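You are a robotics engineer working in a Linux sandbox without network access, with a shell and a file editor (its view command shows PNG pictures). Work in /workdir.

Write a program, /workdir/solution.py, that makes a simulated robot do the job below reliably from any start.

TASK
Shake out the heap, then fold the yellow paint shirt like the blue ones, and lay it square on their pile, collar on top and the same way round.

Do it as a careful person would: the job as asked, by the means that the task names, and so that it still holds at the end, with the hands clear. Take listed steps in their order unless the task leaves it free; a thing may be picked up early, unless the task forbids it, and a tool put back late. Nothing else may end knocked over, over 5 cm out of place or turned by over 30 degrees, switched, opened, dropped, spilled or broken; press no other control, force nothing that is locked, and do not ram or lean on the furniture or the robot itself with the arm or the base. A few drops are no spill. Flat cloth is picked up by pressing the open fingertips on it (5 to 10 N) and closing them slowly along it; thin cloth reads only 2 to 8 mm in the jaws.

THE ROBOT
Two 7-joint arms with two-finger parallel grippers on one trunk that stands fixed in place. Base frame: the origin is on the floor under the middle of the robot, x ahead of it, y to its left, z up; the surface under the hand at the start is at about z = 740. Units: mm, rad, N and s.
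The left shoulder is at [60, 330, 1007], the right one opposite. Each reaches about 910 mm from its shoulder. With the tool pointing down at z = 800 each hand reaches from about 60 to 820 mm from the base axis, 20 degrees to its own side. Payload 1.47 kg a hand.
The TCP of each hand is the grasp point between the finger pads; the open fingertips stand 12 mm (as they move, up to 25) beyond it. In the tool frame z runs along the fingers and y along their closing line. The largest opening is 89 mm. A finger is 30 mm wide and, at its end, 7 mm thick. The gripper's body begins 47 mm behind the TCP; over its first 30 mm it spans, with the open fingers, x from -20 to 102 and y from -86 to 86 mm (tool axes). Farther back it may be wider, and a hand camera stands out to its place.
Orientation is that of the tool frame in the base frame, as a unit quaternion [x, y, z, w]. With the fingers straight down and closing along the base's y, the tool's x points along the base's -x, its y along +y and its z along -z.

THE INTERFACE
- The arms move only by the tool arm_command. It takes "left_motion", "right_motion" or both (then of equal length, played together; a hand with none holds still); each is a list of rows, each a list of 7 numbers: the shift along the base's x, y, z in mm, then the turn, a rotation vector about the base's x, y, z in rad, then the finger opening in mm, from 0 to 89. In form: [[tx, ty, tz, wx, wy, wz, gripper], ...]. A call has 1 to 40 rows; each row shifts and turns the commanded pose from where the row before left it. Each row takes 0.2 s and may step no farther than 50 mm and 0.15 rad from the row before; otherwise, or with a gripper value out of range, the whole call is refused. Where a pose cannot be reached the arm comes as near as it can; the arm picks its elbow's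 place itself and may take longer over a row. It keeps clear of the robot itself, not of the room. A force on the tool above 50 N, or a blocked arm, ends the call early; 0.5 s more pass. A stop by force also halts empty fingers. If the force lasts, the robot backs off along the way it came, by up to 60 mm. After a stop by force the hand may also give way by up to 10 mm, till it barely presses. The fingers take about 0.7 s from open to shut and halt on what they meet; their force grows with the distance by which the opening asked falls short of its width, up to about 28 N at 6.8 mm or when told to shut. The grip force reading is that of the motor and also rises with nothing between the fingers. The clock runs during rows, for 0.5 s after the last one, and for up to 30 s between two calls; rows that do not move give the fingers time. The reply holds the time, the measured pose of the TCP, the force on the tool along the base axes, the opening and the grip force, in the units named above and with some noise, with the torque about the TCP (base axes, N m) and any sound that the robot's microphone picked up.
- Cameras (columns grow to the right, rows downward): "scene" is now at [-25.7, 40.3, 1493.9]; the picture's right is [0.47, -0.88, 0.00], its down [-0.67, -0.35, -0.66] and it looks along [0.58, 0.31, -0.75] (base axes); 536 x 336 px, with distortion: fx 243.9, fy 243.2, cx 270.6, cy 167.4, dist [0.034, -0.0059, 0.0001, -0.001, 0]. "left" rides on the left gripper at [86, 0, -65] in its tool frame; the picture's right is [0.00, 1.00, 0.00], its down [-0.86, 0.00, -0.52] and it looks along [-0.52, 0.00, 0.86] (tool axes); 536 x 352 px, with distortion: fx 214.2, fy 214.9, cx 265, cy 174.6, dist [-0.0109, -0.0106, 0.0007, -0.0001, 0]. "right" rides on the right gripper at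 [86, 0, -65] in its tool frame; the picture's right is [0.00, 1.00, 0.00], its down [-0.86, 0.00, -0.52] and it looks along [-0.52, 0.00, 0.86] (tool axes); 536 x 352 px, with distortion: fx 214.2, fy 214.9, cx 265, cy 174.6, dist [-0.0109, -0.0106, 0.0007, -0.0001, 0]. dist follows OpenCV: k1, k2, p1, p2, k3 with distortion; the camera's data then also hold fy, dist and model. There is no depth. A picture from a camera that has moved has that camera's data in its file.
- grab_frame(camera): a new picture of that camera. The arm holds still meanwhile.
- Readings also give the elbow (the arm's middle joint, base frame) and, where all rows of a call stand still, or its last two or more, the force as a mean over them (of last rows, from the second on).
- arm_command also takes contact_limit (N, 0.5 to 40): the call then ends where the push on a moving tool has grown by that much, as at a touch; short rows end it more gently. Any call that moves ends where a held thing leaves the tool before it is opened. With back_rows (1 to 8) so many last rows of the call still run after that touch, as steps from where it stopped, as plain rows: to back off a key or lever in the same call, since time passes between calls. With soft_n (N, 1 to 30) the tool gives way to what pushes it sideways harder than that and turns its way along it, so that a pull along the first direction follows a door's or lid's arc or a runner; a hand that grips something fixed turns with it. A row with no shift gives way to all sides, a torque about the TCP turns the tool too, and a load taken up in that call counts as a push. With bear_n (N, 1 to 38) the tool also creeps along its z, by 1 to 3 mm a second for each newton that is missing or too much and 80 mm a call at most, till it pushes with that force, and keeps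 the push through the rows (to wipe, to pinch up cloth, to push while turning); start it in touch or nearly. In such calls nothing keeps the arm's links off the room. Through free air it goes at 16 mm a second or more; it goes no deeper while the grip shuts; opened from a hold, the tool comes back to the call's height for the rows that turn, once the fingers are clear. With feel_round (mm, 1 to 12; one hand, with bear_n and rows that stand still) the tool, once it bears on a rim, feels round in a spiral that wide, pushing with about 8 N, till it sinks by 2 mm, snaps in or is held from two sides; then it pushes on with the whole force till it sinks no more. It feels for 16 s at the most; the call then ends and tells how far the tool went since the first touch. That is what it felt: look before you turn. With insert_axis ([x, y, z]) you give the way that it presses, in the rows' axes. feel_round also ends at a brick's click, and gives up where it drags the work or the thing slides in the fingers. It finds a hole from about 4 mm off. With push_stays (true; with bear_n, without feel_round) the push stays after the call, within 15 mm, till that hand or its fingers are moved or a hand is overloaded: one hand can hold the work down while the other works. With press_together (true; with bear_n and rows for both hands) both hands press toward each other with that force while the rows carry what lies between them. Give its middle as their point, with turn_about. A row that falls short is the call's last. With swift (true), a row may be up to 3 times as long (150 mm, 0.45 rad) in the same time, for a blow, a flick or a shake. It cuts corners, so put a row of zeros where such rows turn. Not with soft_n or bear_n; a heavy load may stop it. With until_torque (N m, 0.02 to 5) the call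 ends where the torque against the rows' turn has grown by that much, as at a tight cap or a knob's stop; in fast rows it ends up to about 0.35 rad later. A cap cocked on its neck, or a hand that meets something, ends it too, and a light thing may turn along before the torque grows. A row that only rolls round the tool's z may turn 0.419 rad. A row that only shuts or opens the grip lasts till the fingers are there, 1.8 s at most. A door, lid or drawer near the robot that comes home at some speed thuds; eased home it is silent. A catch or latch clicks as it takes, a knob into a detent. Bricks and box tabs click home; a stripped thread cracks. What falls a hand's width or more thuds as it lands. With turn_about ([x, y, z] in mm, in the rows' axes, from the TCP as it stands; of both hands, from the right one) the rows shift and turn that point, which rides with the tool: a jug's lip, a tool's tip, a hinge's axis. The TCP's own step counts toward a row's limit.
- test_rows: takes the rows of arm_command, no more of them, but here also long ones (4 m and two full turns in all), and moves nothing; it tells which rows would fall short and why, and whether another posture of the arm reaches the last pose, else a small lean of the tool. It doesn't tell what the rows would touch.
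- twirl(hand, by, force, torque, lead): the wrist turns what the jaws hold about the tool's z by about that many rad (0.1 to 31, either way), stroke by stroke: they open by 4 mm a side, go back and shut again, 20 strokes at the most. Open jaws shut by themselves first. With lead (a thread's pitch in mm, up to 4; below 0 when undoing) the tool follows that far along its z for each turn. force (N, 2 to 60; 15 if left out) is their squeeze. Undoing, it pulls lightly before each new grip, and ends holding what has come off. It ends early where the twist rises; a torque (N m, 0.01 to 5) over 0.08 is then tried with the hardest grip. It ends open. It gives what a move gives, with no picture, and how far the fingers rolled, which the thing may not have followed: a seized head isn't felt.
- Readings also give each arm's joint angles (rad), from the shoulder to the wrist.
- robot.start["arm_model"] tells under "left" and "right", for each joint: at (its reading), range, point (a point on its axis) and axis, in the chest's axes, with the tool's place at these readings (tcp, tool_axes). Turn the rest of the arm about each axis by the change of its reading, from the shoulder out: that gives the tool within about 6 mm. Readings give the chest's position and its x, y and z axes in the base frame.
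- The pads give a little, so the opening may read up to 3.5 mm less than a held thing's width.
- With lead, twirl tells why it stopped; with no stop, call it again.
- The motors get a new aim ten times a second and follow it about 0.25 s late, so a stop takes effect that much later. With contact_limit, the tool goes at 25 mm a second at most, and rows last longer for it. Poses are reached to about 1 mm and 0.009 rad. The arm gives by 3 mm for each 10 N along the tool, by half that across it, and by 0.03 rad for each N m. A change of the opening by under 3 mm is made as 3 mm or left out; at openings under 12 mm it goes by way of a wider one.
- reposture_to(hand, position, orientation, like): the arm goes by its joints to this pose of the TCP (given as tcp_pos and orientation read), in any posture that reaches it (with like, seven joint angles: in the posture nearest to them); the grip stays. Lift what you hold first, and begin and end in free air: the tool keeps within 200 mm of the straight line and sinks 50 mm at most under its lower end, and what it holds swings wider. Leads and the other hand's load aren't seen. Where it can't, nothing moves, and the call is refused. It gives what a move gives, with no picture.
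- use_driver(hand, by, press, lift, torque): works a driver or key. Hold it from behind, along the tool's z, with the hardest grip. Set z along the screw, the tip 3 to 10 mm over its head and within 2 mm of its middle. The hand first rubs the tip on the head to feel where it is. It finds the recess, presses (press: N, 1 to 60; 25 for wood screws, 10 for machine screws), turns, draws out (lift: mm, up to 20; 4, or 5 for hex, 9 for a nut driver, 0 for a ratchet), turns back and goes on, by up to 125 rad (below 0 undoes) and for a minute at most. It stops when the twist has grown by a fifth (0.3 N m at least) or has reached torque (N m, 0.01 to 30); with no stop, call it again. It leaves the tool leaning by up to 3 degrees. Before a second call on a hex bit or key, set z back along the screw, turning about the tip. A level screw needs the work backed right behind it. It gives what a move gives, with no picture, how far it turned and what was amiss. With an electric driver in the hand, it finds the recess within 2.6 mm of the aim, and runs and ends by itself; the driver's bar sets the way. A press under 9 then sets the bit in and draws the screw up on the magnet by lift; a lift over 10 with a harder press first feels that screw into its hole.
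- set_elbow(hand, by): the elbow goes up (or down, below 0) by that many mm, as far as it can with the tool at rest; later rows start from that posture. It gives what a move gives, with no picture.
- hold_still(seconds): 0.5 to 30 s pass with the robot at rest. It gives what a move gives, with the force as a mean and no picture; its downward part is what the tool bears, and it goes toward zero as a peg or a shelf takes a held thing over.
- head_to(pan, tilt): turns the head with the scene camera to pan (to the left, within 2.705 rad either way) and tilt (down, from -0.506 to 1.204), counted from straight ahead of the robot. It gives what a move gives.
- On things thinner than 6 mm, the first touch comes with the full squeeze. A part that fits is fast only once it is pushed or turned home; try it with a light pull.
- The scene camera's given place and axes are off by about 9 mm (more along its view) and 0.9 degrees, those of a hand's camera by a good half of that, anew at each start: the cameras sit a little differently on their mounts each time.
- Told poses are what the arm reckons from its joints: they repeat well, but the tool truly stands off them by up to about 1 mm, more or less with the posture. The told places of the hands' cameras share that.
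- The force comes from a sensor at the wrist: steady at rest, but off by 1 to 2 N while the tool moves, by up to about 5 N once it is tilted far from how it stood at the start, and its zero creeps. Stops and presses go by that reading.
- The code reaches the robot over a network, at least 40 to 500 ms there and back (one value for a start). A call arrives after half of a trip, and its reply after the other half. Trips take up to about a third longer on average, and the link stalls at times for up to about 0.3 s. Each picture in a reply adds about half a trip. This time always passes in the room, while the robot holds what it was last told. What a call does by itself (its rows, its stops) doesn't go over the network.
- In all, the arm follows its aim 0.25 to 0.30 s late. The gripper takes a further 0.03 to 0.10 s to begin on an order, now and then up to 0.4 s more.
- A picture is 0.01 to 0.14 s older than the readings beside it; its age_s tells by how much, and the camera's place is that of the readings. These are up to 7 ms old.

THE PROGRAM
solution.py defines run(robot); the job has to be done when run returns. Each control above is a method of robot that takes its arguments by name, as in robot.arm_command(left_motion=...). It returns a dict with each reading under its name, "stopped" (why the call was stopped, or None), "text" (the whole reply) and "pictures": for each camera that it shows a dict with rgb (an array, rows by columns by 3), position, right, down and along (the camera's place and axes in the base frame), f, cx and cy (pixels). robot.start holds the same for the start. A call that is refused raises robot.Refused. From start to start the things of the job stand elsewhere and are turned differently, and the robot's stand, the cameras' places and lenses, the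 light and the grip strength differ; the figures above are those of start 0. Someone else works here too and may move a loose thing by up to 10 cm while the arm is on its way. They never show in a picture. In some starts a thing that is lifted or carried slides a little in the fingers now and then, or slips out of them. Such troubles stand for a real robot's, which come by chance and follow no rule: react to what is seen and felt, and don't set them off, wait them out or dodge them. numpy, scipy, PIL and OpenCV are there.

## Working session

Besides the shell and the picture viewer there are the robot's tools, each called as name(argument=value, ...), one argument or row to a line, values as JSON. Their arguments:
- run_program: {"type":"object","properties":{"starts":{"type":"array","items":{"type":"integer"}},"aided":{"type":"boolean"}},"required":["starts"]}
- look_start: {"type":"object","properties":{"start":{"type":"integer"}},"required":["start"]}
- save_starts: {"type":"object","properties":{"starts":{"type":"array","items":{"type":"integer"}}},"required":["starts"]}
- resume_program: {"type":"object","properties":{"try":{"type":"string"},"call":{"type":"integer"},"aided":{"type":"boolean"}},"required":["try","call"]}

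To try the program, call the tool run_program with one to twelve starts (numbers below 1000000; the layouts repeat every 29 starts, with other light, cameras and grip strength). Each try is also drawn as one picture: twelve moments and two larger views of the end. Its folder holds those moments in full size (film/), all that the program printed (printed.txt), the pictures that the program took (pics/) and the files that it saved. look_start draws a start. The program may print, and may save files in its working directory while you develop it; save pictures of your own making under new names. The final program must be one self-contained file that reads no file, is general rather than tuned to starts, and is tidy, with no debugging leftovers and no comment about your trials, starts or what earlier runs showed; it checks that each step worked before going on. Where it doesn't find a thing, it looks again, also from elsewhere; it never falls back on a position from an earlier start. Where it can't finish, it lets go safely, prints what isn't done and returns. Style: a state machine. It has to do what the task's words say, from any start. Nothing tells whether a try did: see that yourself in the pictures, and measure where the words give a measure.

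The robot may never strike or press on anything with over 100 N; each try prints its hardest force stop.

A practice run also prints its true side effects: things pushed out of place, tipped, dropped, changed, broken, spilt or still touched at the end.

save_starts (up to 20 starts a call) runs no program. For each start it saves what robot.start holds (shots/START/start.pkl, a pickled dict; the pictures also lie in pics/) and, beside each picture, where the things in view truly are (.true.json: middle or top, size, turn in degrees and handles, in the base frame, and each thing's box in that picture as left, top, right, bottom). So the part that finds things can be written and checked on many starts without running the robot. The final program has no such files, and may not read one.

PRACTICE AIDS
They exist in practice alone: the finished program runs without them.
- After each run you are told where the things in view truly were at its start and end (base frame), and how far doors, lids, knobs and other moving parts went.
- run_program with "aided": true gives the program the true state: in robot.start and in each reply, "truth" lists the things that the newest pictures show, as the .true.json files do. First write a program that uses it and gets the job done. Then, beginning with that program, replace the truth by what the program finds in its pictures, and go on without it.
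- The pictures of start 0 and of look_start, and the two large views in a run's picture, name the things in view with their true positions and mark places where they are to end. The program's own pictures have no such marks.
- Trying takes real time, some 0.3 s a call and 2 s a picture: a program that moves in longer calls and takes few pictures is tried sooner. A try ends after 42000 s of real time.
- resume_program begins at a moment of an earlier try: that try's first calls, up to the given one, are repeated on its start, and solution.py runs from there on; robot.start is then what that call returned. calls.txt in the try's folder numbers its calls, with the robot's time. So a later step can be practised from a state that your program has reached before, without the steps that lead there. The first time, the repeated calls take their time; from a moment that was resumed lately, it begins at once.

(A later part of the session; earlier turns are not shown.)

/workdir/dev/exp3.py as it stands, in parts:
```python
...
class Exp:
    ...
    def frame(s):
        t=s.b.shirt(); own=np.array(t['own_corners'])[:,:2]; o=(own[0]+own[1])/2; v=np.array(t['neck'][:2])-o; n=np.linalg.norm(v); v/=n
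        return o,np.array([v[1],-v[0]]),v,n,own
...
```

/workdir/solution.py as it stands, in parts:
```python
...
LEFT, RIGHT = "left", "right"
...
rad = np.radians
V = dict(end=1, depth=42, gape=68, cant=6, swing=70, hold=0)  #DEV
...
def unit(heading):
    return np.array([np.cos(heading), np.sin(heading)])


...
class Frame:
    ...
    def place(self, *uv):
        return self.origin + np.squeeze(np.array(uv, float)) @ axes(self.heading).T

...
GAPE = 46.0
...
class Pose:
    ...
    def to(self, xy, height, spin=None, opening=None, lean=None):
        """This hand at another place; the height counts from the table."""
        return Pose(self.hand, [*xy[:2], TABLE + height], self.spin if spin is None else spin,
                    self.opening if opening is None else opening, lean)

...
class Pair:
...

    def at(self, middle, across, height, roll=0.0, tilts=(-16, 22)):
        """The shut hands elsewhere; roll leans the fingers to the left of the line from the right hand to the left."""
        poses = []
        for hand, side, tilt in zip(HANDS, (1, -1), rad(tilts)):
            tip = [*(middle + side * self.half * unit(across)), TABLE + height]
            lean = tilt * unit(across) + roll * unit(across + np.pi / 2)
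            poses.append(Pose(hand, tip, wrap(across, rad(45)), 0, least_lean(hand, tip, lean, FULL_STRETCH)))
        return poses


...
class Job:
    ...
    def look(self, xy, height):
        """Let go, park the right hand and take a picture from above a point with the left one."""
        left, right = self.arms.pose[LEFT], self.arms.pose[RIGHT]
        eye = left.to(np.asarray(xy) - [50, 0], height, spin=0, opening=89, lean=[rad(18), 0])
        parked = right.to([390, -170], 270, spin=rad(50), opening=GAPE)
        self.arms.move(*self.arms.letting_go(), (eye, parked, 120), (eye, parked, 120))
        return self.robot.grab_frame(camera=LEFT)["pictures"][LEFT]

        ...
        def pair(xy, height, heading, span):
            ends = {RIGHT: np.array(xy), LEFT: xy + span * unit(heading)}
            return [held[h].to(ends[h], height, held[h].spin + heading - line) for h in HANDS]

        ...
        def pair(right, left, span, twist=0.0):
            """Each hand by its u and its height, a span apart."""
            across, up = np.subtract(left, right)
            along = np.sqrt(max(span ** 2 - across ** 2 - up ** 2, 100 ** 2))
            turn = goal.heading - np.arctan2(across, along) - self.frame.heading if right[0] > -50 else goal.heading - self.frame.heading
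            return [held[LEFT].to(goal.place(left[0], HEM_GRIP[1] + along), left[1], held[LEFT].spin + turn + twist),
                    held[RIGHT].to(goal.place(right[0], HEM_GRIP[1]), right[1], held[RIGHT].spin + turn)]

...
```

```bash
cd /workdir && sed -n 520,850p solution.py; cat dev/variants.py; cat dev/devlog.py
```

```text
            self.shirt = Shirt(self.picture, level)
            if self.shirt.found:
                return self.shirt
        raise Interrupted("the shirt is not in view")

    def survey(self):
        for xy in ([510, 300], [440, 150], [560, 50]):
            picture = self.look(xy, 500)
            self.front = self.front or find_front_edge(picture)
            self.pile = self.pile or find_pile(picture)
            if self.front and self.pile:
                self.beside_pile = max(105, *(self.pile.place(u, v)[1] for u in (-97, 97) for v in (-117, 117)))
                note("front", self.front, "pile", self.pile.origin, np.degrees(self.pile.heading), self.beside_pile)  #DEV
                self.shirt = Shirt(picture)
                return self.shake_out if self.shirt.found else self.assess
        print("Not done: the pile or the table's edge was not found.")
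        return None

    def assess(self):
        """Look at the shirt on the table and choose how to open it further."""
        shirt = self.look_at_shirt([self.front + 260, self.beside_pile + 280], 500)
        self.frame, score, misfit = shirt.fit_pattern()
        flat = self.lies_flat(misfit)
        note("score %.2f area %.0f print %.0f heading %.0f" % (score, shirt.area, shirt.print_area, np.degrees(self.frame.heading)), shirt=shirt, frame=self.frame)  #DEV
        flat = flat or (self.lifts >= 3 and score > 0.5 and self.shares > 0.5 and abs(self.frame.heading - rad(90)) < rad(30))  #DEV
        if flat and shirt.print_area < 400:
            return self.fold_far_side
        if self.lifts >= 9 or self.arms.reading["clock"] > 115:  #DEV
            print("Not done: the shirt could not be spread flat.")
            return None
        if score > 0.3 and shirt.area > 62000:
            self.grasps = self.choose_side()
            if self.grasps:
                return self.lay_by_side
        self.grasps = self.choose_ends()
        return self.lay_by_ends if self.grasps else self.shake_out

    def lies_flat(self, misfit):
        """Whether the far side, the collar and the hem lie as in the pattern, with the near side folded in."""
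        u, v = RIM.T
        good = misfit < 20
        shares = [good[part].mean() for part in ((u > -70) & (v < 5), (u > 100) & (v < 225), (u > 150) & (v >= 225), (u > -60) & (v > 375))]
        near = [-self.shirt.span(self.frame, 0, level)[0] for level in (40, 130, 220, 300, 360)]
        note("shares", np.round(shares, 2), "near", np.round(near)); self.shares = min(shares)  #DEV
        return min(shares) > 0.65 and 70 < min(near) and max(near) < 122 and abs(self.frame.heading - rad(90)) < rad(30)

    # -- choosing where to take hold

    def on_table(self, xy):
        return xy[0] > self.front + 5 and (np.abs(self.pile.local(xy)) > [112, 132]).any()

    def choose_side(self):
        """The hem corner and the sleeve of one side, for the right and the left hand."""
        choices = []
        for side in (1, -1):
            hem, tip = (self.frame.place(uv * [side, 1]) for uv in (HEM_CORNER, SLEEVE_TIP))
            hem_seen, tip_seen = self.shirt.nearest_edge(hem), self.shirt.nearest_edge(tip)
            hem_off, tip_off = length(hem_seen - hem), length(tip_seen - tip)
            for corner in self.shirt.corners:
                if length(corner.place - hem) < hem_off + 25:
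                    hem_seen = corner.place
                    break
            inward = -side * self.frame.u
            at = {RIGHT: self.point_inside(hem_seen, self.frame.place(HEM_GRIP * [side, 1]) - hem),
                  LEFT: self.point_inside(tip_seen, self.frame.place(SLEEVE_GRIP * [side, 1]) - tip)}
            if tip_off > 22:
                ends = [c for c in self.shirt.corners if length(c.place - tip) < 90 and side * self.frame.local(c.place)[0] > 180]
                if ends:
                    end = max(ends, key=lambda c: side * self.frame.local(c.place)[0])
                    at[LEFT], tip_off = end.inside(30), min(tip_off, 45)
            if hem_off > 120 or tip_off > 50:
                continue
            turn = wrap(rad(80) - self.frame.heading)
            grasps = [Grasp(hand, at[hand], self.frame.heading, inward, turn) for hand in HANDS]
            if all(g.pose and self.on_table(at[g.hand]) for g in grasps) and hands_clear(grasps[0].pose, grasps[1].pose):
                choices.append((hem_off + 2 * tip_off + 60 * (side < 0), grasps))
        return min(choices, key=lambda c: c[0])[1] if choices else None

    def point_inside(self, edge_point, offset):
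        """A point at an offset from the silhouette's edge, moved further in if it has too little cloth round it."""
        depth = cv2.distanceTransform(self.shirt.mask.astype(np.uint8), cv2.DIST_L2, 3) * CELL
        inner = points(depth >= 14)
        return inner[np.argmin(np.linalg.norm(inner - (edge_point + offset), axis=1))]

    def choose_ends(self):
        """The two corners that lie farthest apart, where the hands can take them."""
        choices = []
        for left in self.shirt.corners[:7]:
            for right in self.shirt.corners[:7]:
                apart = left.place - right.place
                if length(apart) < 380:
                    continue
                at = {LEFT: left.inside(22), RIGHT: right.inside(22)}
                turn = wrap(rad(75) - heading_of(apart))
                grasps = [Grasp(hand, at[hand], heading_of(c.inward), turn=turn) for hand, c in zip(HANDS, (left, right))]
                if all(g.pose and self.on_table(at[g.hand]) for g in grasps) and hands_clear(grasps[0].pose, grasps[1].pose):
                    choices.append((length(apart) - 300 * (left.bluntness + right.bluntness) - 30 * abs(turn), grasps))
        return max(choices, key=lambda c: c[0])[1] if choices else None

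    # -- opening the shirt

    def shaking(self, *poses, times=2):
        up, down = (*poses, 120), (*[p.shifted(z=-100) for p in poses], 120)
        return [up] + [down, down, up, up] * times

    def shake_out(self):
        """Lift the shirt by a corner, shake it and draw it out along the table."""
        self.lifts += 1
        corners = [c for c in self.shirt.corners if self.on_table(c.inside(22))]
        grasps = [Grasp(LEFT, c.inside(22), heading_of(c.inward)) for c in corners]
        grasps.append(Grasp(LEFT, points(self.shirt.mask).mean(0), 0, thickness=20))
        self.arms.pinch(next(g for g in grasps if g.pose))
        hand = self.arms.pose[LEFT]
        tail = np.array([self.front + 140, self.beside_pile + 75])
        head = tail + 450 * unit(rad(75))
        high = hand.to(tail + [40, 20], 595, spin=rad(10), lean=[rad(40), 0])
        self.arms.move((hand.shifted(z=120), 120), (high, 120), *self.shaking(high))
        self.arms.require_hold(LEFT)
        self.arms.move((high.to(tail, 480, lean=[rad(25), 0]), 65), (high.to((tail + head) / 2, 245), 65), (high.to(head, 22), 65))
        return self.assess

    def line_of_hands(self):
        apart = self.arms.pose[LEFT].tip - self.arms.pose[RIGHT].tip
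        return wrap(heading_of(apart), rad(90)), length(apart)

    def hold_up(self, pair, span, slack):
        """Lift the cloth with both hands and draw it taut between them; gives the span."""
        self.arms.move((*[p.shifted(z=110) for p in self.arms.pose.values()], 110), (*pair(span), 100), (*pair(span), 100))
        self.arms.require_hold(*HANDS)
        wide = pair(span + slack)
        self.arms.move((*wide, 6), contact_limit=2)
        self.arms.require_hold(*HANDS)
        note("span", self.line_of_hands()[1], scene=True)  #DEV
        return self.line_of_hands()[1] - 8

    def far_limit(self, y):
        """How far ahead the right hand can hold cloth up at this y."""
        return SHOULDER[RIGHT][0] + np.sqrt(800 ** 2 - (y - SHOULDER[RIGHT][1]) ** 2)

    def lay_by_ends(self):
        """Stretch the shirt between two far corners, shake it and draw it down toward the robot."""
        self.lifts += 1
        self.arms.pinch(*self.grasps)
        held, (line, span) = dict(self.arms.pose), self.line_of_hands()

        def pair(xy, height, heading, span):
            ends = {RIGHT: np.array(xy), LEFT: xy + span * unit(heading)}
            return [held[h].to(ends[h], height, held[h].spin + heading - line) for h in HANDS]

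        end = np.array([self.front + 60, self.beside_pile + 45])
        heading = min(rad(np.arange(78, 63, -2)),
                      key=lambda a: max(length(Frame(end, a).place(285, 125) - SHOULDER[RIGHT][:2]), 800))
        start = end + min(265, self.far_limit(end[1] - 50) - end[0]) * unit(heading - np.pi / 2)
        middle = start - [50, 0] + 240 * unit(heading)
        span = self.hold_up(lambda d: pair(middle - d / 2 * unit(heading), 350, heading, d), span - 10, max(40, 540 - span))
        self.arms.move(*self.shaking(*pair(start, 350, heading, span), times=1), (*pair(start, 300, heading, span), 60),
                       (*pair(0.4 * start + 0.6 * end, 135, heading, span), 55), (*pair(end, 18, heading, span), 50))
        return self.assess

    def lay_by_side(self):
        """Hang the shirt by one side, lay it down toward the robot and fold the held side in."""
        self.lifts += 1
        self.arms.pinch(*self.grasps)
        held, (_, span) = dict(self.arms.pose), self.line_of_hands()
        goal = Frame([max(self.front + 135, 385), self.beside_pile + 55], rad(88))
        grip = {RIGHT: HEM_GRIP, LEFT: SLEEVE_GRIP}

        def pair(right, left, span, twist=0.0):
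            """Each hand by its u and its height, a span apart."""
            across, up = np.subtract(left, right)
            along = np.sqrt(max(span ** 2 - across ** 2 - up ** 2, 100 ** 2))
            turn = goal.heading - np.arctan2(across, along) - self.frame.heading if right[0] > -50 else goal.heading - self.frame.heading
            return [held[LEFT].to(goal.place(left[0], HEM_GRIP[1] + along), left[1], held[LEFT].spin + turn + twist),
                    held[RIGHT].to(goal.place(right[0], HEM_GRIP[1]), right[1], held[RIGHT].spin + turn)]

        far = min(self.far_limit(goal.origin[1] + 18) - goal.origin[0], 235)
        rise, twist = 90, 0
        span = max(span - 10, 285)
        span = self.hold_up(lambda d: pair((far - 20, 520 - rise), (far + 60, 520), d, twist), span, max(30, 350 - span))
        high = pair((far, 515 - rise), (far + 115, 515), span, twist)
        stations = self.shaking(*high, times=1) + [(*high, 100)]
        stations.append((*pair((far, 470 - rise), (far + 105, 470), span, twist), 50))
        for right, left, share in (((far - 25, 275), (far - 40, 275 + rise * 0.75), 1), ((45, 205), (0, 268), 0.7), ((-55, 118), (-112, 187), 0.3),
                            ((-113, 42), (-184, 102), 0)):
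            stations.append((*pair(right, left, span, twist * share), 55))
        stations += self.flap(lambda right, left: pair(right, left, span - 8), -1, {hand: grip[hand][0] for hand in HANDS}, {LEFT: 117, RIGHT: 81})[1:]
        self.arms.move(*stations)
        return self.assess

    # -- folding

    @staticmethod
    def flap(pair, side, reach, line):
        """Stations that carry a side over a fold line; reach is how far out each hand holds it."""
        stations = []
        for share in (0.2, 0.4, 0.6, 0.8, 1):
            angle = share * np.pi
            at = [(side * (line[h] + (reach[h] - line[h]) * np.cos(angle) + 10 * share),
                   8 + 0.85 * (reach[h] - line[h]) * np.sin(angle) + (10 if h == RIGHT else 15) * share) for h in (RIGHT, LEFT)]
            stations.append((*pair(*at), 42))
        return stations

    def fold_far_side(self):
        frame, shirt = self.frame, self.shirt
        hem = np.array([shirt.span(frame, 0, 22)[1], shirt.span(frame, 1, 110)[0]]) + HEM_GRIP - HEM_CORNER
        grip = {RIGHT: hem, LEFT: frame.local(shirt.nearest_edge(frame.place(SLEEVE_TIP))) + SLEEVE_GRIP - SLEEVE_TIP}
        grasps = [Grasp(hand, frame.place(grip[hand]), frame.heading, -frame.u) for hand in HANDS]
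        if not all(g.pose for g in grasps):
            raise Interrupted("the far side is out of reach")
        self.arms.pinch(*grasps)
        held = dict(self.arms.pose)

        def pair(right, left):
            return [held[h].to(frame.place(u, grip[h][1]), height) for h, (u, height) in ((LEFT, left), (RIGHT, right))]

        line = {LEFT: 97 + (shirt.span(frame, 0, 330)[0] + 93) / 2, RIGHT: 81 + (shirt.span(frame, 0, 30)[0] + 90) / 2}
        self.arms.move(*self.flap(pair, 1, {hand: grip[hand][0] for hand in HANDS}, line))
        return self.fold_in_half

    def fold_in_half(self):
        shirt = self.look_at_shirt(self.frame.place(0, 210), 380, TABLE + 10)
        frame, width, size = shirt.box(self.frame.heading)
        self.frame = frame
        note("strip %.0f x %.0f" % (width, size), np.round([shirt.span(frame, 0, v) for v in (30, 120, 210, 300, 370)]).tolist(), shirt=shirt)  #DEV
        if V["end"] in (1, 4):
            a, b, way = (24, size - 42, 1) if V["end"] == 1 else (size - 36, 22, -1)
            self.arms.pinch(Grasp(LEFT, frame.place(0, a), frame.heading + np.pi / 2, way * frame.v))
            hand, radius = self.arms.pose[LEFT], (b - a) / 2
            self.arms.move(*[(hand.to(frame.place(0, a + radius * (1 - np.cos(t))), 8 + 0.88 * abs(radius) * np.sin(t) + 7 * t), 46)
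                             for t in rad(np.arange(15, 181, 15))])
            self.arms.require_hold(LEFT)
            self.frame = Frame(frame.place(0, 200 if V["end"] == 1 else 0), frame.heading)
            return self.turn_parcel if V["end"] == 1 else self.stack
        across = frame.heading - np.pi / 2
        pair = Pair(frame.place(0, 24), across, np.ptp(shirt.span(frame, 0, 25)) / 2 - 24, frame.v, cant=rad(3))
        self.arms.pinch(*pair.grasps)
        drag = frame.place(0, 200)[1] - self.beside_pile - 60
        a, b = 24 - drag, size - 42 - drag
        radius = (b - a) / 2
        stations = [(*pair.at(frame.place(0, 15), across, 45), 40), (*pair.at(frame.place(0, -25), across, 75), 40), (*pair.at(frame.place(0, a + 6), across, 75), 40)]
        stations += [(*pair.at(frame.place(0, a + radius * (1 - np.cos(t))), across, 8 + 0.88 * radius * np.sin(t) + 8 * t), 46)
                     for t in rad(np.arange(45, 181, 15))]
        self.arms.move(*stations)
        self.arms.require_hold(*HANDS)
        self.frame = Frame(frame.place(0, 200 - drag), frame.heading)
        return self.turn_parcel if V["end"] == 2 else self.stack

    def look_at_parcel(self):
        shirt = self.look_at_shirt(self.frame.place(0, 110), 400, TABLE + 14)
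        self.pile = find_pile(self.picture) or self.pile
        frame, width, size = shirt.box(self.frame.heading)
        self.frame = frame
        note("parcel %.0f x %.0f" % (width, size), frame.origin.round(), "%.0f" % np.degrees(frame.heading), "pile", self.pile.origin.round(), "%.0f" % np.degrees(self.pile.heading), shirt=shirt)  #DEV
        return frame, width, size

    def turn_parcel(self):
        """Draw the folded shirt by its fold toward the pile and swing it round, so that both hands reach its collar end."""
        frame, width, size = self.look_at_parcel()
        swing, grip = rad(V["swing"]), np.array([V["hold"], 24])
        self.arms.pinch(Grasp(LEFT, frame.place(grip), frame.heading + np.pi / 2, frame.v, swing, gape=52, thickness=8, cant=rad(4)))
        hand = self.arms.pose[LEFT]
        pivot = frame.place(0, 173 - max(frame.origin[1] - self.beside_pile - 60, 0))
        frames = [Frame(pivot - (173 + 25 * t / swing) * unit(frame.heading + t), frame.heading + t) for t in np.linspace(0, swing, 8)]
        self.arms.move((hand.shifted(z=14), 30), *[(hand.to(f.place(grip), 18, hand.spin + f.heading - frame.heading), 30) for f in frames])
        self.arms.require_hold(LEFT)
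        self.frame = frames[-1]
        return self.stack

    def stack(self):
        """Take the folded shirt by two corners and lay it on the pile."""
        frame, width, size = self.look_at_parcel()
        shirt, pile, top = self.shirt, self.pile, PILE_TOP - TABLE
        across, goal = frame.heading - np.pi / 2, pile.heading + np.pi / 2
        if V["end"] in (1, 2):
            edge, way, depth = np.mean([shirt.span(frame, 1, u)[1] for u in (-70, 70)]), -1, V["depth"]
            hang, grip = edge - depth, edge - depth
        else:
            depth = V["depth"] if V["end"] == 4 else 26
            edge, way = np.mean([shirt.span(frame, 1, u)[0] for u in (-70, 70)]), 1
            hang, grip = size - edge - depth, edge + depth
        sides = shirt.span(frame, 0, grip)
        pair = Pair(frame.place(np.mean(sides), grip), across, np.ptp(sides) / 2 - 22, way * frame.v,
                    V["gape"] if V["end"] != 3 else 52, rad(V["cant"]), 8)
        self.arms.pinch(*pair.grasps)
        high = top + hang + 30
        stations = [(*pair.at(frame.place(0, grip + way * 10), across, 60), 40), (*pair.at(frame.place(0, grip + way * 50), across, hang - 40), 40)]
        beside = (frame.place(0, grip + way * 50) + pile.origin + [0, 200]) / 2
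        stations += [(*pair.at(beside, (across + goal) / 2, high), 40)]
        self.arms.move(*stations)
        self.arms.require_hold(*HANDS)
        note("hanging", scene=True)  #DEV
        if V["end"] == 3:
            far = -size / 2 + depth + hang
            path = [(far + 25, high, 0), (far + 20, top + hang - 5, 0), (far - 25, top + hang - 35, 0), (far - 90, top + hang - 85, -8),
                    (far - hang + 25, top + 50, -16), (far - hang - 4, top + 16, -20)]
        else:
            near = -size / 2
            path = [(near - 15, high, 0), (near - 15, top + hang - 18, 0), (near + 70, top + hang - 35, 5), (near + hang - 45, top + 85, 12),
                    (near + hang + 2, top + 20, 18)]
        self.arms.move(*[(*pair.at(pile.place(0, v), goal, h, rad(roll)), 35) for v, h, roll in path])
        self.arms.require_hold(*HANDS)
        note("laid", scene=True)  #DEV
        return self.check

    def check(self):
        shirt = self.look_at_shirt(self.pile.origin, 380, PILE_TOP + 15)
        frame, width, size = shirt.box(self.pile.heading)
        note("stacked %.0f x %.0f" % (width, size), "off", self.pile.local(frame.place(0, size / 2)).round(), "turn %.0f" % np.degrees(frame.heading - self.pile.heading), shirt=shirt, scene=True)  #DEV
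        return None

    def recover(self):
        """Set down whatever is still held, over the free table."""
        self.lifts += 1
        held = [self.arms.pose[hand] for hand in HANDS if self.arms.holds(hand) and self.arms.pose[hand].tip[2] > TABLE + 80]
        if len(held) == 1:
            other = self.arms.pose[LEFT if held[0].hand == RIGHT else RIGHT]
            away = other.to([390, -170] if other.hand == RIGHT else [450, self.beside_pile + 520], max(other.tip[2] - TABLE, 270), opening=GAPE)
            end = [self.front + 90, self.beside_pile + 60] if held[0].hand == RIGHT else [self.front + 250, self.beside_pile + 500]
            self.arms.move((away, 100), (held[0].to(end, 25), 55))
        return self.assess


def run(robot):
    import sys; sys.path.insert(0, "/workdir/dev"); import devlog  #DEV
    robot = devlog.attach(robot, globals())  #DEV
    Job(robot).run()
    devlog.finish()  #DEV
T={0:dict(tilt=20),1:dict(tilt=10),3:dict(tilt=20,twist=40),4:dict(tilt=20,twist=-40),6:dict(tilt=0),7:dict(tilt=10),9:dict(tilt=20,jiggle=2),
   11:dict(tilt=20),13:dict(tilt=10,twist=40),14:dict(tilt=20),17:dict(tilt=10,twist=-40),24:dict(tilt=30)}
E=[dict(depth=45,gape=70,cant=3),dict(depth=35,gape=60,cant=0),dict(depth=55,gape=85,cant=5)]
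def choose(s,V,robot):
    if s in T: V.update(T[s]); V.update(E[list(T).index(s)%3])
import json,time,sys,traceback,pickle
import numpy as np, cv2
S={}
def which_start(st):
    for s in range(29):
        d=pickle.load(open(f'/workdir/shots/{s}/start.pkl','rb'))
        if np.linalg.norm(np.subtract(d['left_tcp_pos'],st['left_tcp_pos']))+np.linalg.norm(np.subtract(d['right_tcp_pos'],st['right_tcp_pos']))<4: return s
    return -1
def out(*a):
    with open('detail.txt','a') as f: print(*a,file=f)
def shirt_truth(r):
    for t in r.get('truth') or []:
        if 'yellow' in t['name']: return t
def draw(G,shirt,frame=None,truth=None,crop=(150,850,-230,800)):
    im=shirt.view.rgb[:,:,::-1].copy()
    cv2.drawContours(im,[G['contour'](shirt.mask)],-1,(0,0,255),1)
    if frame is not None: cv2.polylines(im,[np.round(G['to_cell'](frame.place(G['PATTERN']))*8).astype(np.int32)],True,(255,0,0),1,cv2.LINE_AA,3)
    if truth:
        for p in truth['own_corners']+[truth['neck']]: cv2.circle(im,tuple(np.round(G['to_cell'](p[:2])).astype(int).tolist()),2,(255,0,255),-1)
    (c0,r0),(c1,r1)=G['to_cell']([[crop[0],crop[2]],[crop[1],crop[3]]]).astype(int)
    return im[r0:r1,c0:c1][::-1,::-1].copy()
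class Logged:
    def __init__(s,robot): s._r=robot; s.start=robot.start; s.Refused=robot.Refused; s.n=0; s.t0=time.time(); s.truth=shirt_truth(robot.start); s.clock=0
    def __getattr__(s,name):
        f=getattr(s._r,name)
        def call(**kw):
            r=f(**kw); s.n+=1; s.truth=shirt_truth(r) or s.truth
            if 'clock' in r:
                s.clock=r['clock']; who=[h for h in('left','right') if h+'_motion' in kw]
                out(f"[{s.n}] {sys._getframe(2).f_code.co_name} real {time.time()-s.t0:.0f} clock {r['clock']} rows {len(kw[who[0]+'_motion']) if who else 0} {(r['stopped'] or '')[:60]}")
                for h in who: out('     ',h[0],r[h+'_tcp_pos'],'F',r[h+'_wrist_force'],'w',r[h+'_width'],r[h+'_grip_force'],'q',np.round(r[h+'_joint angles'],2).tolist())
                t=s.truth
                if t: out('      own',np.array(t['own_corners']).astype(int).tolist(),'neck',t['neck'],'open',t['lies_open'],'top',t['top_z'])
            return r
        return call
def attach(robot,G):
    r=Logged(robot); S.update(r=r,k=0,seq=[])
    try:
        import importlib,variants; importlib.reload(variants); variants.choose(which_start(robot.start),G['V'],robot)
    except ImportError: pass
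    out('V',G['V'])
    def note(*a,shirt=None,frame=None,scene=False):
        if shirt is not None:
            S['k']+=1; cv2.imwrite(f"top_{S['k']:02d}.png",draw(G,shirt,frame,r.truth))
            pickle.dump(r.truth,open(f"truth_{S['k']:02d}.pkl",'wb'))
        if scene and G['V'].get('scene',1): cv2.imwrite(f"scene_{r.n:03d}.png",r.grab_frame(camera='scene')['pictures']['scene']['rgb'][:,:,::-1])
        out('##',f"<{S['k']}>" if shirt is not None else '',*a)
        if len(a)==1 and ' ' not in a[0] and a[0]!='assess': S['seq'].append(a[0])
    G['note']=note
    return r
def finish(): print(' '.join(S['seq']))
```

```bash
cd /workdir && cat dev/dry.py dev/synth.py dev/tops.py
```

```text
"""Dry run of single states on a kinematic stand-in, with recorded pictures."""
import sys,glob,json,time,pickle; sys.path[:0]=['/workdir/dev','/workdir']
import numpy as np
from scipy.spatial.transform import Rotation as Rot
from geo import load_pic
from kin import Arm
import solution as S
H=('left','right')
def cloud(a,q,g):
    p,R,P,A=a.fk(q); pts=[]
    for z,y,r in((17,g/2+3,9),(-10,g/2+8,15),(-40,g/2+16,18),(-62,g/2+24,18)):
        for sg in(-1,1):
            for x in(-6,6): pts.append((*(p+R@[x,sg*y,z]),r))
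    for z in(-75,-105,-135):
        for y in(-22,22): pts.append((*(p+R@[0,y,z]),34))
    pts.append((*(p+R@[87,0,-66]),19)); pts.append((*(p+R@[62,0,-95]),10))
    for z in(-70,-105): pts.append((*(p+R@[-52,0,z]),20))
    for z in(-170,-210,-250): pts.append((*(p+R@[0,0,z]),46))
    for i,j,r in((3,4,50),(4,5,46),(5,6,50)):
        for t in np.linspace(0,1,5): pts.append((*(P[i]+(P[j]-P[i])*t),r))
    return np.array(pts)
def relax(a,q,h):
    t,Q,P,A=a.fk(q); J=np.vstack([np.cross(A,t-P).T/300,A.T]); n=np.linalg.svd(J)[2][-1]
    want=np.zeros(7); want[2]=(0 if h=='left' else 0.25)-q[2]; want[4]=-0.5*q[4]
    return q+np.clip(0.4*(n@want),-.08,.08)*n
class Fake:
    class Refused(Exception): pass
    def __init__(s,start,pics):
        s.start=pickle.load(open(f'/workdir/shots/{start}/start.pkl','rb')); s.pics=pics; s.tag=''
        th=sum([json.load(open(f'/workdir/shots/{start}/pics/000_{c}.true.json'))['things'] for c in('scene','left','right')],[])
        P=max([t for t in th if 'folded' in t['name']],key=lambda t:t['centre'][2]); s.pile=S.Frame(P['centre'][:2],np.radians(P['yaw']+90))
        c=[t for t in th if 'yellow' in t['name']][0]['centre']; s.front=250+round((c[0]-525)/50)*50; s.dy=round((c[1]-420)/50)*50
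        B=[t for t in th if 'basket' in t['name']]; s.basket=np.array(B[0]['centre'][:2] if B else [s.front+490,s.dy+15])
        s.a={h:Arm(s.start['arm_model'][h]) for h in H}; s.q={h:s.a[h].at.copy() for h in H}; s.clock=0; s.g={h:89 for h in H}; s.gap=1e9; s.j7={h:[9,-9] for h in H}; s.bad=[]
    def reply(s):
        r={'clock':round(s.clock,1),'stopped':None,'text':'','pictures':{}}
        for h in H:
            p,R,_,_=s.a[h].fk(s.q[h]); r[h+'_tcp_pos']=p.round(1).tolist(); r[h+'_orientation']=Rot.from_matrix(R).as_quat().tolist()
            r[h+'_wrist_force']=[0,0,0]; r[h+'_width']=max(4,s.g[h]); r[h+'_grip_force']=0; r[h+'_joint angles']=s.q[h].tolist()
        return r
    def arm_command(s,left_motion=None,right_motion=None,**kw):
        M={h:m for h,m in zip(H,(left_motion,right_motion)) if m is not None}; n=len(list(M.values())[0]); assert n<=40 and all(len(m)==n for m in M.values())
        k=3 if kw.get('swift') else 1
        assert not(k==3 and kw.get('bear_n'))
        T={h:list(s.a[h].fk(s.q[h])[:2]) for h in M}; who=sys._getframe(2).f_code.co_name
        for i in range(n):
            for h in M:
                row=M[h][i]; assert np.linalg.norm(row[:3])<=50*k and np.linalg.norm(row[3:6])<=.15*k and 0<=row[6]<=89,row
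                T[h][0]=T[h][0]+row[:3]; T[h][1]=Rot.from_rotvec(row[3:6]).as_matrix()@T[h][1]; q0=s.q[h]
                s.q[h],e,w=s.a[h].ik(relax(s.a[h],q0,h),*T[h]); s.g[h]=row[6]; P=s.a[h].fk(s.q[h])[2]
                s.j7[h]=[min(s.j7[h][0],s.q[h][6]),max(s.j7[h][1],s.q[h][6])]
                if e>3 or w>.03 or np.abs(s.q[h]-q0).max()>.4*k or P[3:,2].min()<810: s.bad.append(f"{who} {h} row{i}/{n} {T[h][0].round()} e{e:.0f} w{w:.2f} q{s.q[h].round(2)} jump{np.abs(s.q[h]-q0).max():.2f}")
            a,b=[cloud(s.a[h],s.q[h],s.g[h]) for h in H]
            for h,c in zip(H,(a,b)):
                t=c[:29]; own=(np.hypot(t[:,0]-60,t[:,1]-S.SHOULDER[h][1])-t[:,3]-75)[t[:,2]<1130]
                if len(own) and own.min()<10: s.bad.append(f'{who} {h} near own base {own.min():.0f} row{i}/{n} q{s.q[h].round(2)}')
                low=t[16:]; low=low[low[:,2]-low[:,3]<S.TABLE+92]
                if s.basket is not None and len(low) and (np.abs(low[:,:2]-s.basket)<low[:,3:]+[155,135]).all(1).any(): s.bad.append(f'{who} {h} BASKET row{i}/{n}')
                if len(low) and (low[:,2]-low[:,3]).min()<S.TABLE+12: s.bad.append(f'{who} {h} TABLE row{i}/{n}')
                if s.pile is not None and len(low) and ((np.abs(s.pile.local(low[:,:2]))<low[:,3:]+[95,115]).all(1)&(low[:,2]-low[:,3]<S.PILE_TOP+6)).any(): s.bad.append(f'{who} {h} PILE row{i}/{n}')
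            D=(np.linalg.norm(a[:,None,:3]-b[None,:,:3],axis=2)-a[:,None,3]-b[None,:,3]); d=D.min()
            if d<s.gap: ij=np.unravel_index(D.argmin(),D.shape); s.gap=d; s.where=f'{who}:{i}/{n}:L{ij[0]}R{ij[1]}'; s.at=[s.a[h].fk(s.q[h])[0].round() for h in H]
        s.clock+=n*.2+.8
        return s.reply()
    def grab_frame(s,camera):
        s.clock+=.35; return {'pictures':{camera:s.pics[0]}}
    def report(s,tag):
        print(tag,'clock %.0f gap %.0f(%s)'%(s.clock,s.gap,s.where),{h:np.round(s.j7[h],1).tolist() for h in H},s.at if s.gap<40 else '','bad',len(s.bad))
        for b in s.bad[:1]+s.bad[1:][-1:]: print('      ',b)
        s.bad=[]; s.gap=1e9; s.clock=0; s.j7={h:[9,-9] for h in H}
if __name__=='__main__':
    run=sys.argv[1]
    for st in map(int,sys.argv[2:]):
        pics=[load_pic(f) for f in sorted(glob.glob(f'/workdir/runs/{run}_start{st}/pics/*left.png'))[1:]]
        F=Fake(st%29,pics[:1]); J=S.Job(F); nxt=J.survey(); nxt(); F.report(f'{st} first')
        for k,p in enumerate(pics[1:]):
            F.pics=[p]; J.lifts=0
            try:
                nxt=J.assess(); name=nxt.__name__; nxt()
            except S.Interrupted as e: name='interrupted '+str(e)
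            F.report(f'{st}:{k+2} {name}')
"""End-game dry run on drawn silhouettes, over all layouts."""
from dry import *
import cv2
def shirt_from(poly):
    sh=S.Shirt.__new__(S.Shirt); sh.found=True
    sh.mask=S.filled(np.round(S.to_cell(poly)).astype(np.int32)); sh.area=S.area(sh.mask); sh.print_area=0
    sh.edge=S.resample(S.from_cell(S.contour(sh.mask)[:,0]),4); sh.corners=sh.find_corners(); return sh
STRIP=np.array([(-90,0),(90,0),(93,405),(57,422),(0,412),(-57,422),(-93,405)])
PARCEL=np.array([(-92,0),(92,0),(93,205),(57,222),(0,212),(-57,222),(-93,205)])
def setup(st):
    F=Fake(st,[None]); J=S.Job(F); J.front=F.front; J.pile=F.pile
    J.beside_pile=max(105,*(J.pile.place(u,v)[1] for u in(-97,97) for v in(-117,117)))
    S.find_pile=lambda p: None
    def look(xy,height,level=0):
        J.picture=J.look(xy,height); J.shirt=shirt_from(J.poly()); return J.shirt
    J.look_at_shirt=look
    return F,J
if __name__=='__main__':
  for end in map(int,sys.argv[1].split(',')):
    S.V['end']=end
    for st in map(int,sys.argv[2:]):
        F,J=setup(st); J.frame=S.Frame([max(J.front+135,385),J.beside_pile+45],np.radians(90))
        J.poly=lambda: J.frame.place(STRIP); J.look([400,400],400); F.bad=[]; F.gap=1e9
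        nxt=J.fold_in_half()
        J.poly=lambda: J.frame.place(PARCEL if end!=4 else PARCEL*[1,-1]+[0,222])
        while nxt!=J.check: nxt=nxt()
        J.look(J.pile.origin,380); F.report(f'V{end} {st}')
import sys,glob,cv2,numpy as np
rows=[]
sc=float(sys.argv[1]); N=int(sys.argv[2])
for d in sys.argv[3:]:
    fs=sorted(glob.glob(d+'/top_*.png'))[:N]; ims=[]
    for f in fs:
        im=cv2.resize(cv2.imread(f),None,fx=sc,fy=sc,interpolation=cv2.INTER_AREA); cv2.putText(im,d.split('start')[-1]+':'+f.split('top_')[-1][:-4],(2,12),0,.45,(255,255,255),1); ims.append(im)
    if not ims: continue
    ims+=[np.zeros_like(ims[0])]*(N-len(ims)); rows.append(np.hstack(ims))
cv2.imwrite('/workdir/dev/v.png',np.vstack(rows))
```

View /workdir/start0/pics/000_scene.png

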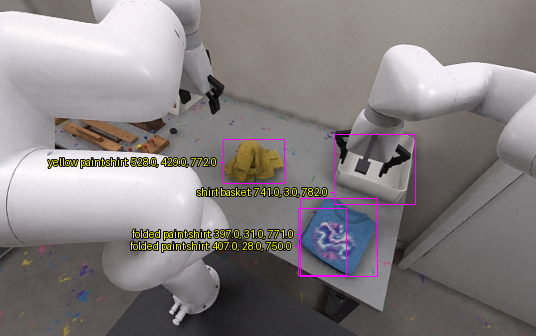

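```bash
cd /workdir && python3 dev/tops.py 0.42 9 runs/007_start0 runs/007_start1 runs/007_start4 runs/007_start9 runs/007_start11 runs/007_start13 runs/007_start17 && python3 -c "
import cv2; print(cv2.imread('dev/v.png').shape)"
```

```text
(1029, 1944, 3)
```

View /workdir/dev/v.png

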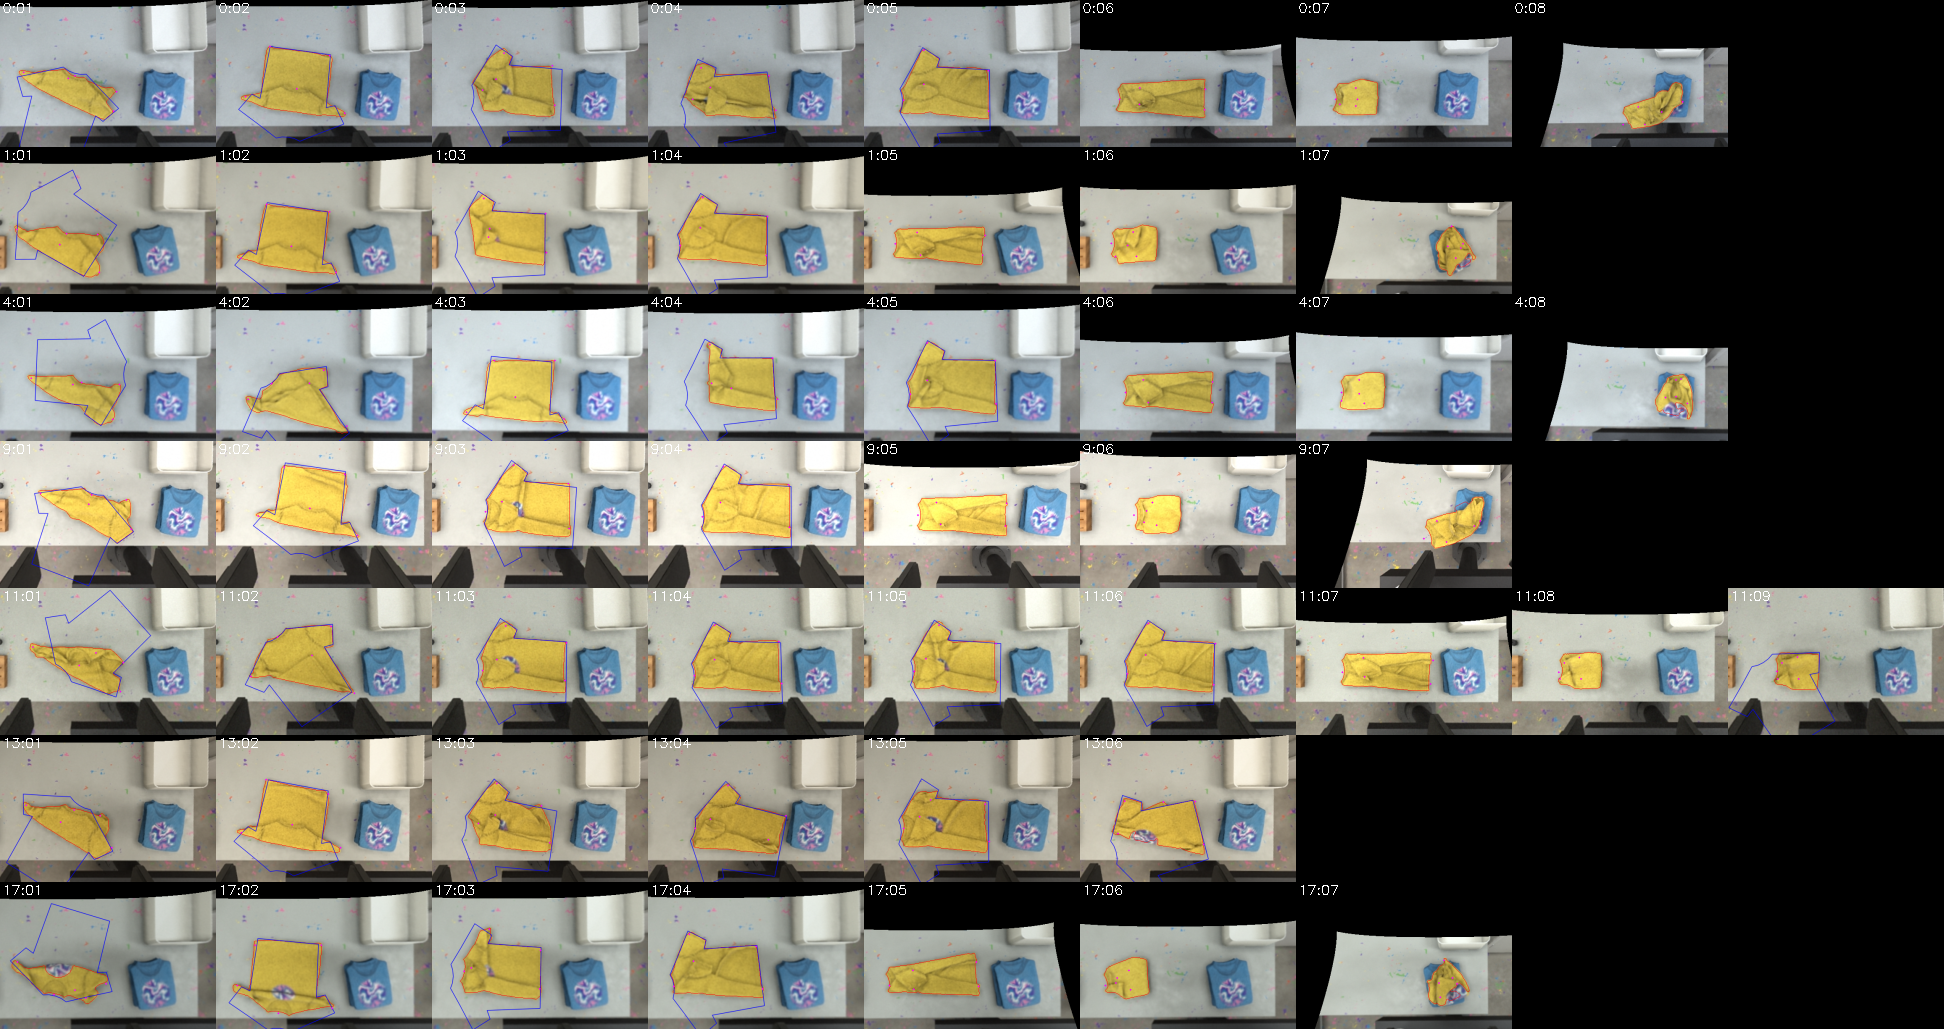

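```bash
cd /workdir && python3 - <<'E'
import re
s=open('solution.py').read()
s=s.replace("parked = right.to([390, -170], 270, spin=rad(50), opening=GAPE)","parked = right.to([370, min(-170, xy[1] - 250)], 270, spin=rad(50), opening=GAPE)")
s=s.replace('''    def at(self, middle, across, height, roll=0.0, tilts=(-16, 22)):''','''    def at(self, middle, across, height, roll=0.0, dodge=0.0, tilts=(-16, 22)):''')
s=s.replace('''            lean = tilt * unit(across) + roll * unit(across + np.pi / 2)
''','''            lean = tilt * unit(across) + (roll + dodge * (hand == RIGHT)) * unit(across + np.pi / 2)
''')
s=s.replace('''across, 8 + 0.88 * radius * np.sin(t) + 8 * t), 46)''','''across, 8 + 0.88 * radius * np.sin(t) + 8 * t, dodge=rad(22) * np.sin(t)), 46)''')
s=s.replace('''(*pair.at(frame.place(0, grip + way * 50), across, hang - 40), 40)]''','''(*pair.at(frame.place(0, grip + way * 50), across, hang - 40, dodge=dodge), 40)]''')
s=s.replace('''stations += [(*pair.at(beside, (across + goal) / 2, high), 40)]''','''stations += [(*pair.at(beside, (across + goal) / 2, high, dodge=dodge / 2), 40)]''')
s=s.replace('''        high = top + hang + 30
''','''        high, dodge = top + hang + 30, rad(22) * (V["end"] > 2)
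''')
s=s.replace('''(far - 90, top + hang - 85, -8),
                    (far - hang + 25, top + 50, -16), (far - hang - 4, top + 16, -20)]''','''(far - 90, top + hang - 85, 0),
                    (far - hang + 25, top + 50, 0), (far - hang - 4, top + 16, 0)]''')
open('solution.py','w').write(s)
E
cd dev && time python3 synth.py 1,2,3,4 0 9 14 17 24 3 2>&1 | cut -c1-230
```

```text
V1 0 clock 44 gap 31(look:1/10:L24R22) {'left': [-0.7, 2.2], 'right': [-2.1, 0.3]} [array([483.,  98., 827.]), array([463., -57., 826.])] bad 0
V1 9 clock 44 gap 33(stack:19/20:L24R22) {'left': [-0.5, 2.2], 'right': [-2.0, 0.0]} [array([600.,  28., 827.]), array([ 578., -128.,  826.])] bad 0
V1 14 clock 44 gap 32(stack:19/20:L24R22) {'left': [-0.9, 2.2], 'right': [-2.1, 0.2]} [array([505., 195., 827.]), array([499.,  37., 826.])] bad 0
V1 17 clock 44 gap 32(stack:4/21:L24R22) {'left': [-0.8, 2.2], 'right': [-2.0, 0.3]} [array([ 318.,  291., 1017.]), array([ 323.,  133., 1016.])] bad 0
V1 24 clock 45 gap 32(look:1/10:L24R22) {'left': [-0.6, 2.5], 'right': [-2.2, 0.3]} [array([429., -32., 827.]), array([ 435., -189.,  826.])] bad 0
V1 3 clock 44 gap 33(stack:19/20:L24R22) {'left': [-0.6, 2.3], 'right': [-2.0, 0.2]} [array([553., 134., 827.]), array([550., -25., 826.])] bad 0
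V2 0 clock 44 gap -3(look:3/10:L31R28) {'left': [-0.2, 2.2], 'right': [-2.1, 1.9]} [array([458., 382., 929.]), array([317., 374., 929.])] bad 0
V2 9 clock 44 gap -3(look:3/10:L30R28) {'left': [-0.1, 2.2], 'right': [-2.0, 1.7]} [array([558., 345., 929.]), array([409., 343., 928.])] bad 0
V2 14 clock 45 gap 23(fold_in_half:6/21:L24R22) {'left': [-0.4, 2.2], 'right': [-2.1, 1.8]} [array([459., 111., 841.]), array([311., 111., 840.])] bad 0
V2 17 clock 45 gap 23(fold_in_half:6/21:L24R22) {'left': [-0.3, 2.2], 'right': [-2.0, 1.8]} [array([459.,  96., 841.]), array([311.,  96., 840.])] bad 0
V2 24 clock 45 gap 12(look:3/10:L31R28) {'left': [-0.1, 2.5], 'right': [-2.2, 2.0]} [array([458., 345., 929.]), array([310., 345., 928.])] bad 0
V2 3 clock 44 gap 23(look:3/10:L30R28) {'left': [-0.2, 2.3], 'right': [-2.0, 1.8]} [array([507., 396., 929.]), array([357., 391., 927.])] bad 0
V3 0 clock 33 gap -3(look:3/10:L31R28) {'left': [-0.2, 2.2], 'right': [-2.1, 1.9]} [array([458., 382., 929.]), array([317., 374., 929.])] bad 0
V3 9 clock 33 gap -3(look:3/10:L30R28) {'left': [-0.1, 2.2], 'right': [-2.0, 1.7]} [array([558., 345., 929.]), array([409., 343., 928.])] bad 0
V3 14 clock 34 gap 21(stack:4/22:L24R22) {'left': [-0.4, 2.2], 'right': [-2.1, 1.8]} [array([ 512.,  292., 1033.]), array([ 455.,  158., 1032.])] bad 0
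V3 17 clock 34 gap 17(stack:4/21:L24R22) {'left': [-0.3, 2.2], 'right': [-2.0, 1.8]} [array([ 456.,  272., 1033.]), array([ 426.,  132., 1032.])] bad 0
V3 24 clock 33 gap 12(look:3/10:L31R28) {'left': [-0.1, 2.5], 'right': [-2.2, 2.0]} [array([458., 345., 929.]), array([310., 345., 928.])] bad 0
V3 3 clock 33 gap 20(stack:4/22:L24R22) {'left': [-0.2, 2.3], 'right': [-2.0, 1.8]} [array([ 560.,  230., 1033.]), array([ 505.,   96., 1032.])] bad 0
V4 0 clock 32 gap 24(stack:3/19:L24R22) {'left': [-0.8, 2.2], 'right': [-2.1, 2.0]} [array([ 366.,  215., 1017.]), array([ 299.,   83., 1015.])] bad 0
V4 9 clock 32 gap 24(stack:3/19:L24R22) {'left': [-0.6, 2.2], 'right': [-2.0, 1.7]} [array([ 479.,  155., 1017.]), array([ 410.,   23., 1015.])] bad 0
V4 14 clock 32 gap 22(stack:3/19:L24R22) {'left': [-1.0, 2.2], 'right': [-2.1, 1.9]} [array([ 382.,  298., 1017.]), array([ 324.,  163., 1015.])] bad 0
V4 17 clock 32 gap 19(stack:4/20:L24R22) {'left': [-1.0, 2.2], 'right': [-2.0, 1.9]} [array([ 313.,  251., 1016.]), array([ 283.,  110., 1015.])] bad 0
V4 24 clock 32 gap 19(pinch:2/6:L14R22) {'left': [-0.7, 2.5], 'right': [-2.2, 2.0]} [array([429., 182., 953.]), array([321.,  75., 921.])] bad 0
V4 3 clock 32 gap 22(stack:3/19:L24R22) {'left': [-0.8, 2.3], 'right': [-2.0, 1.8]} [array([ 430.,  234., 1017.]), array([ 374.,   98., 1016.])] bad 0
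real	0m13.239s
user	0m13.347s
sys	0m0.093s
```

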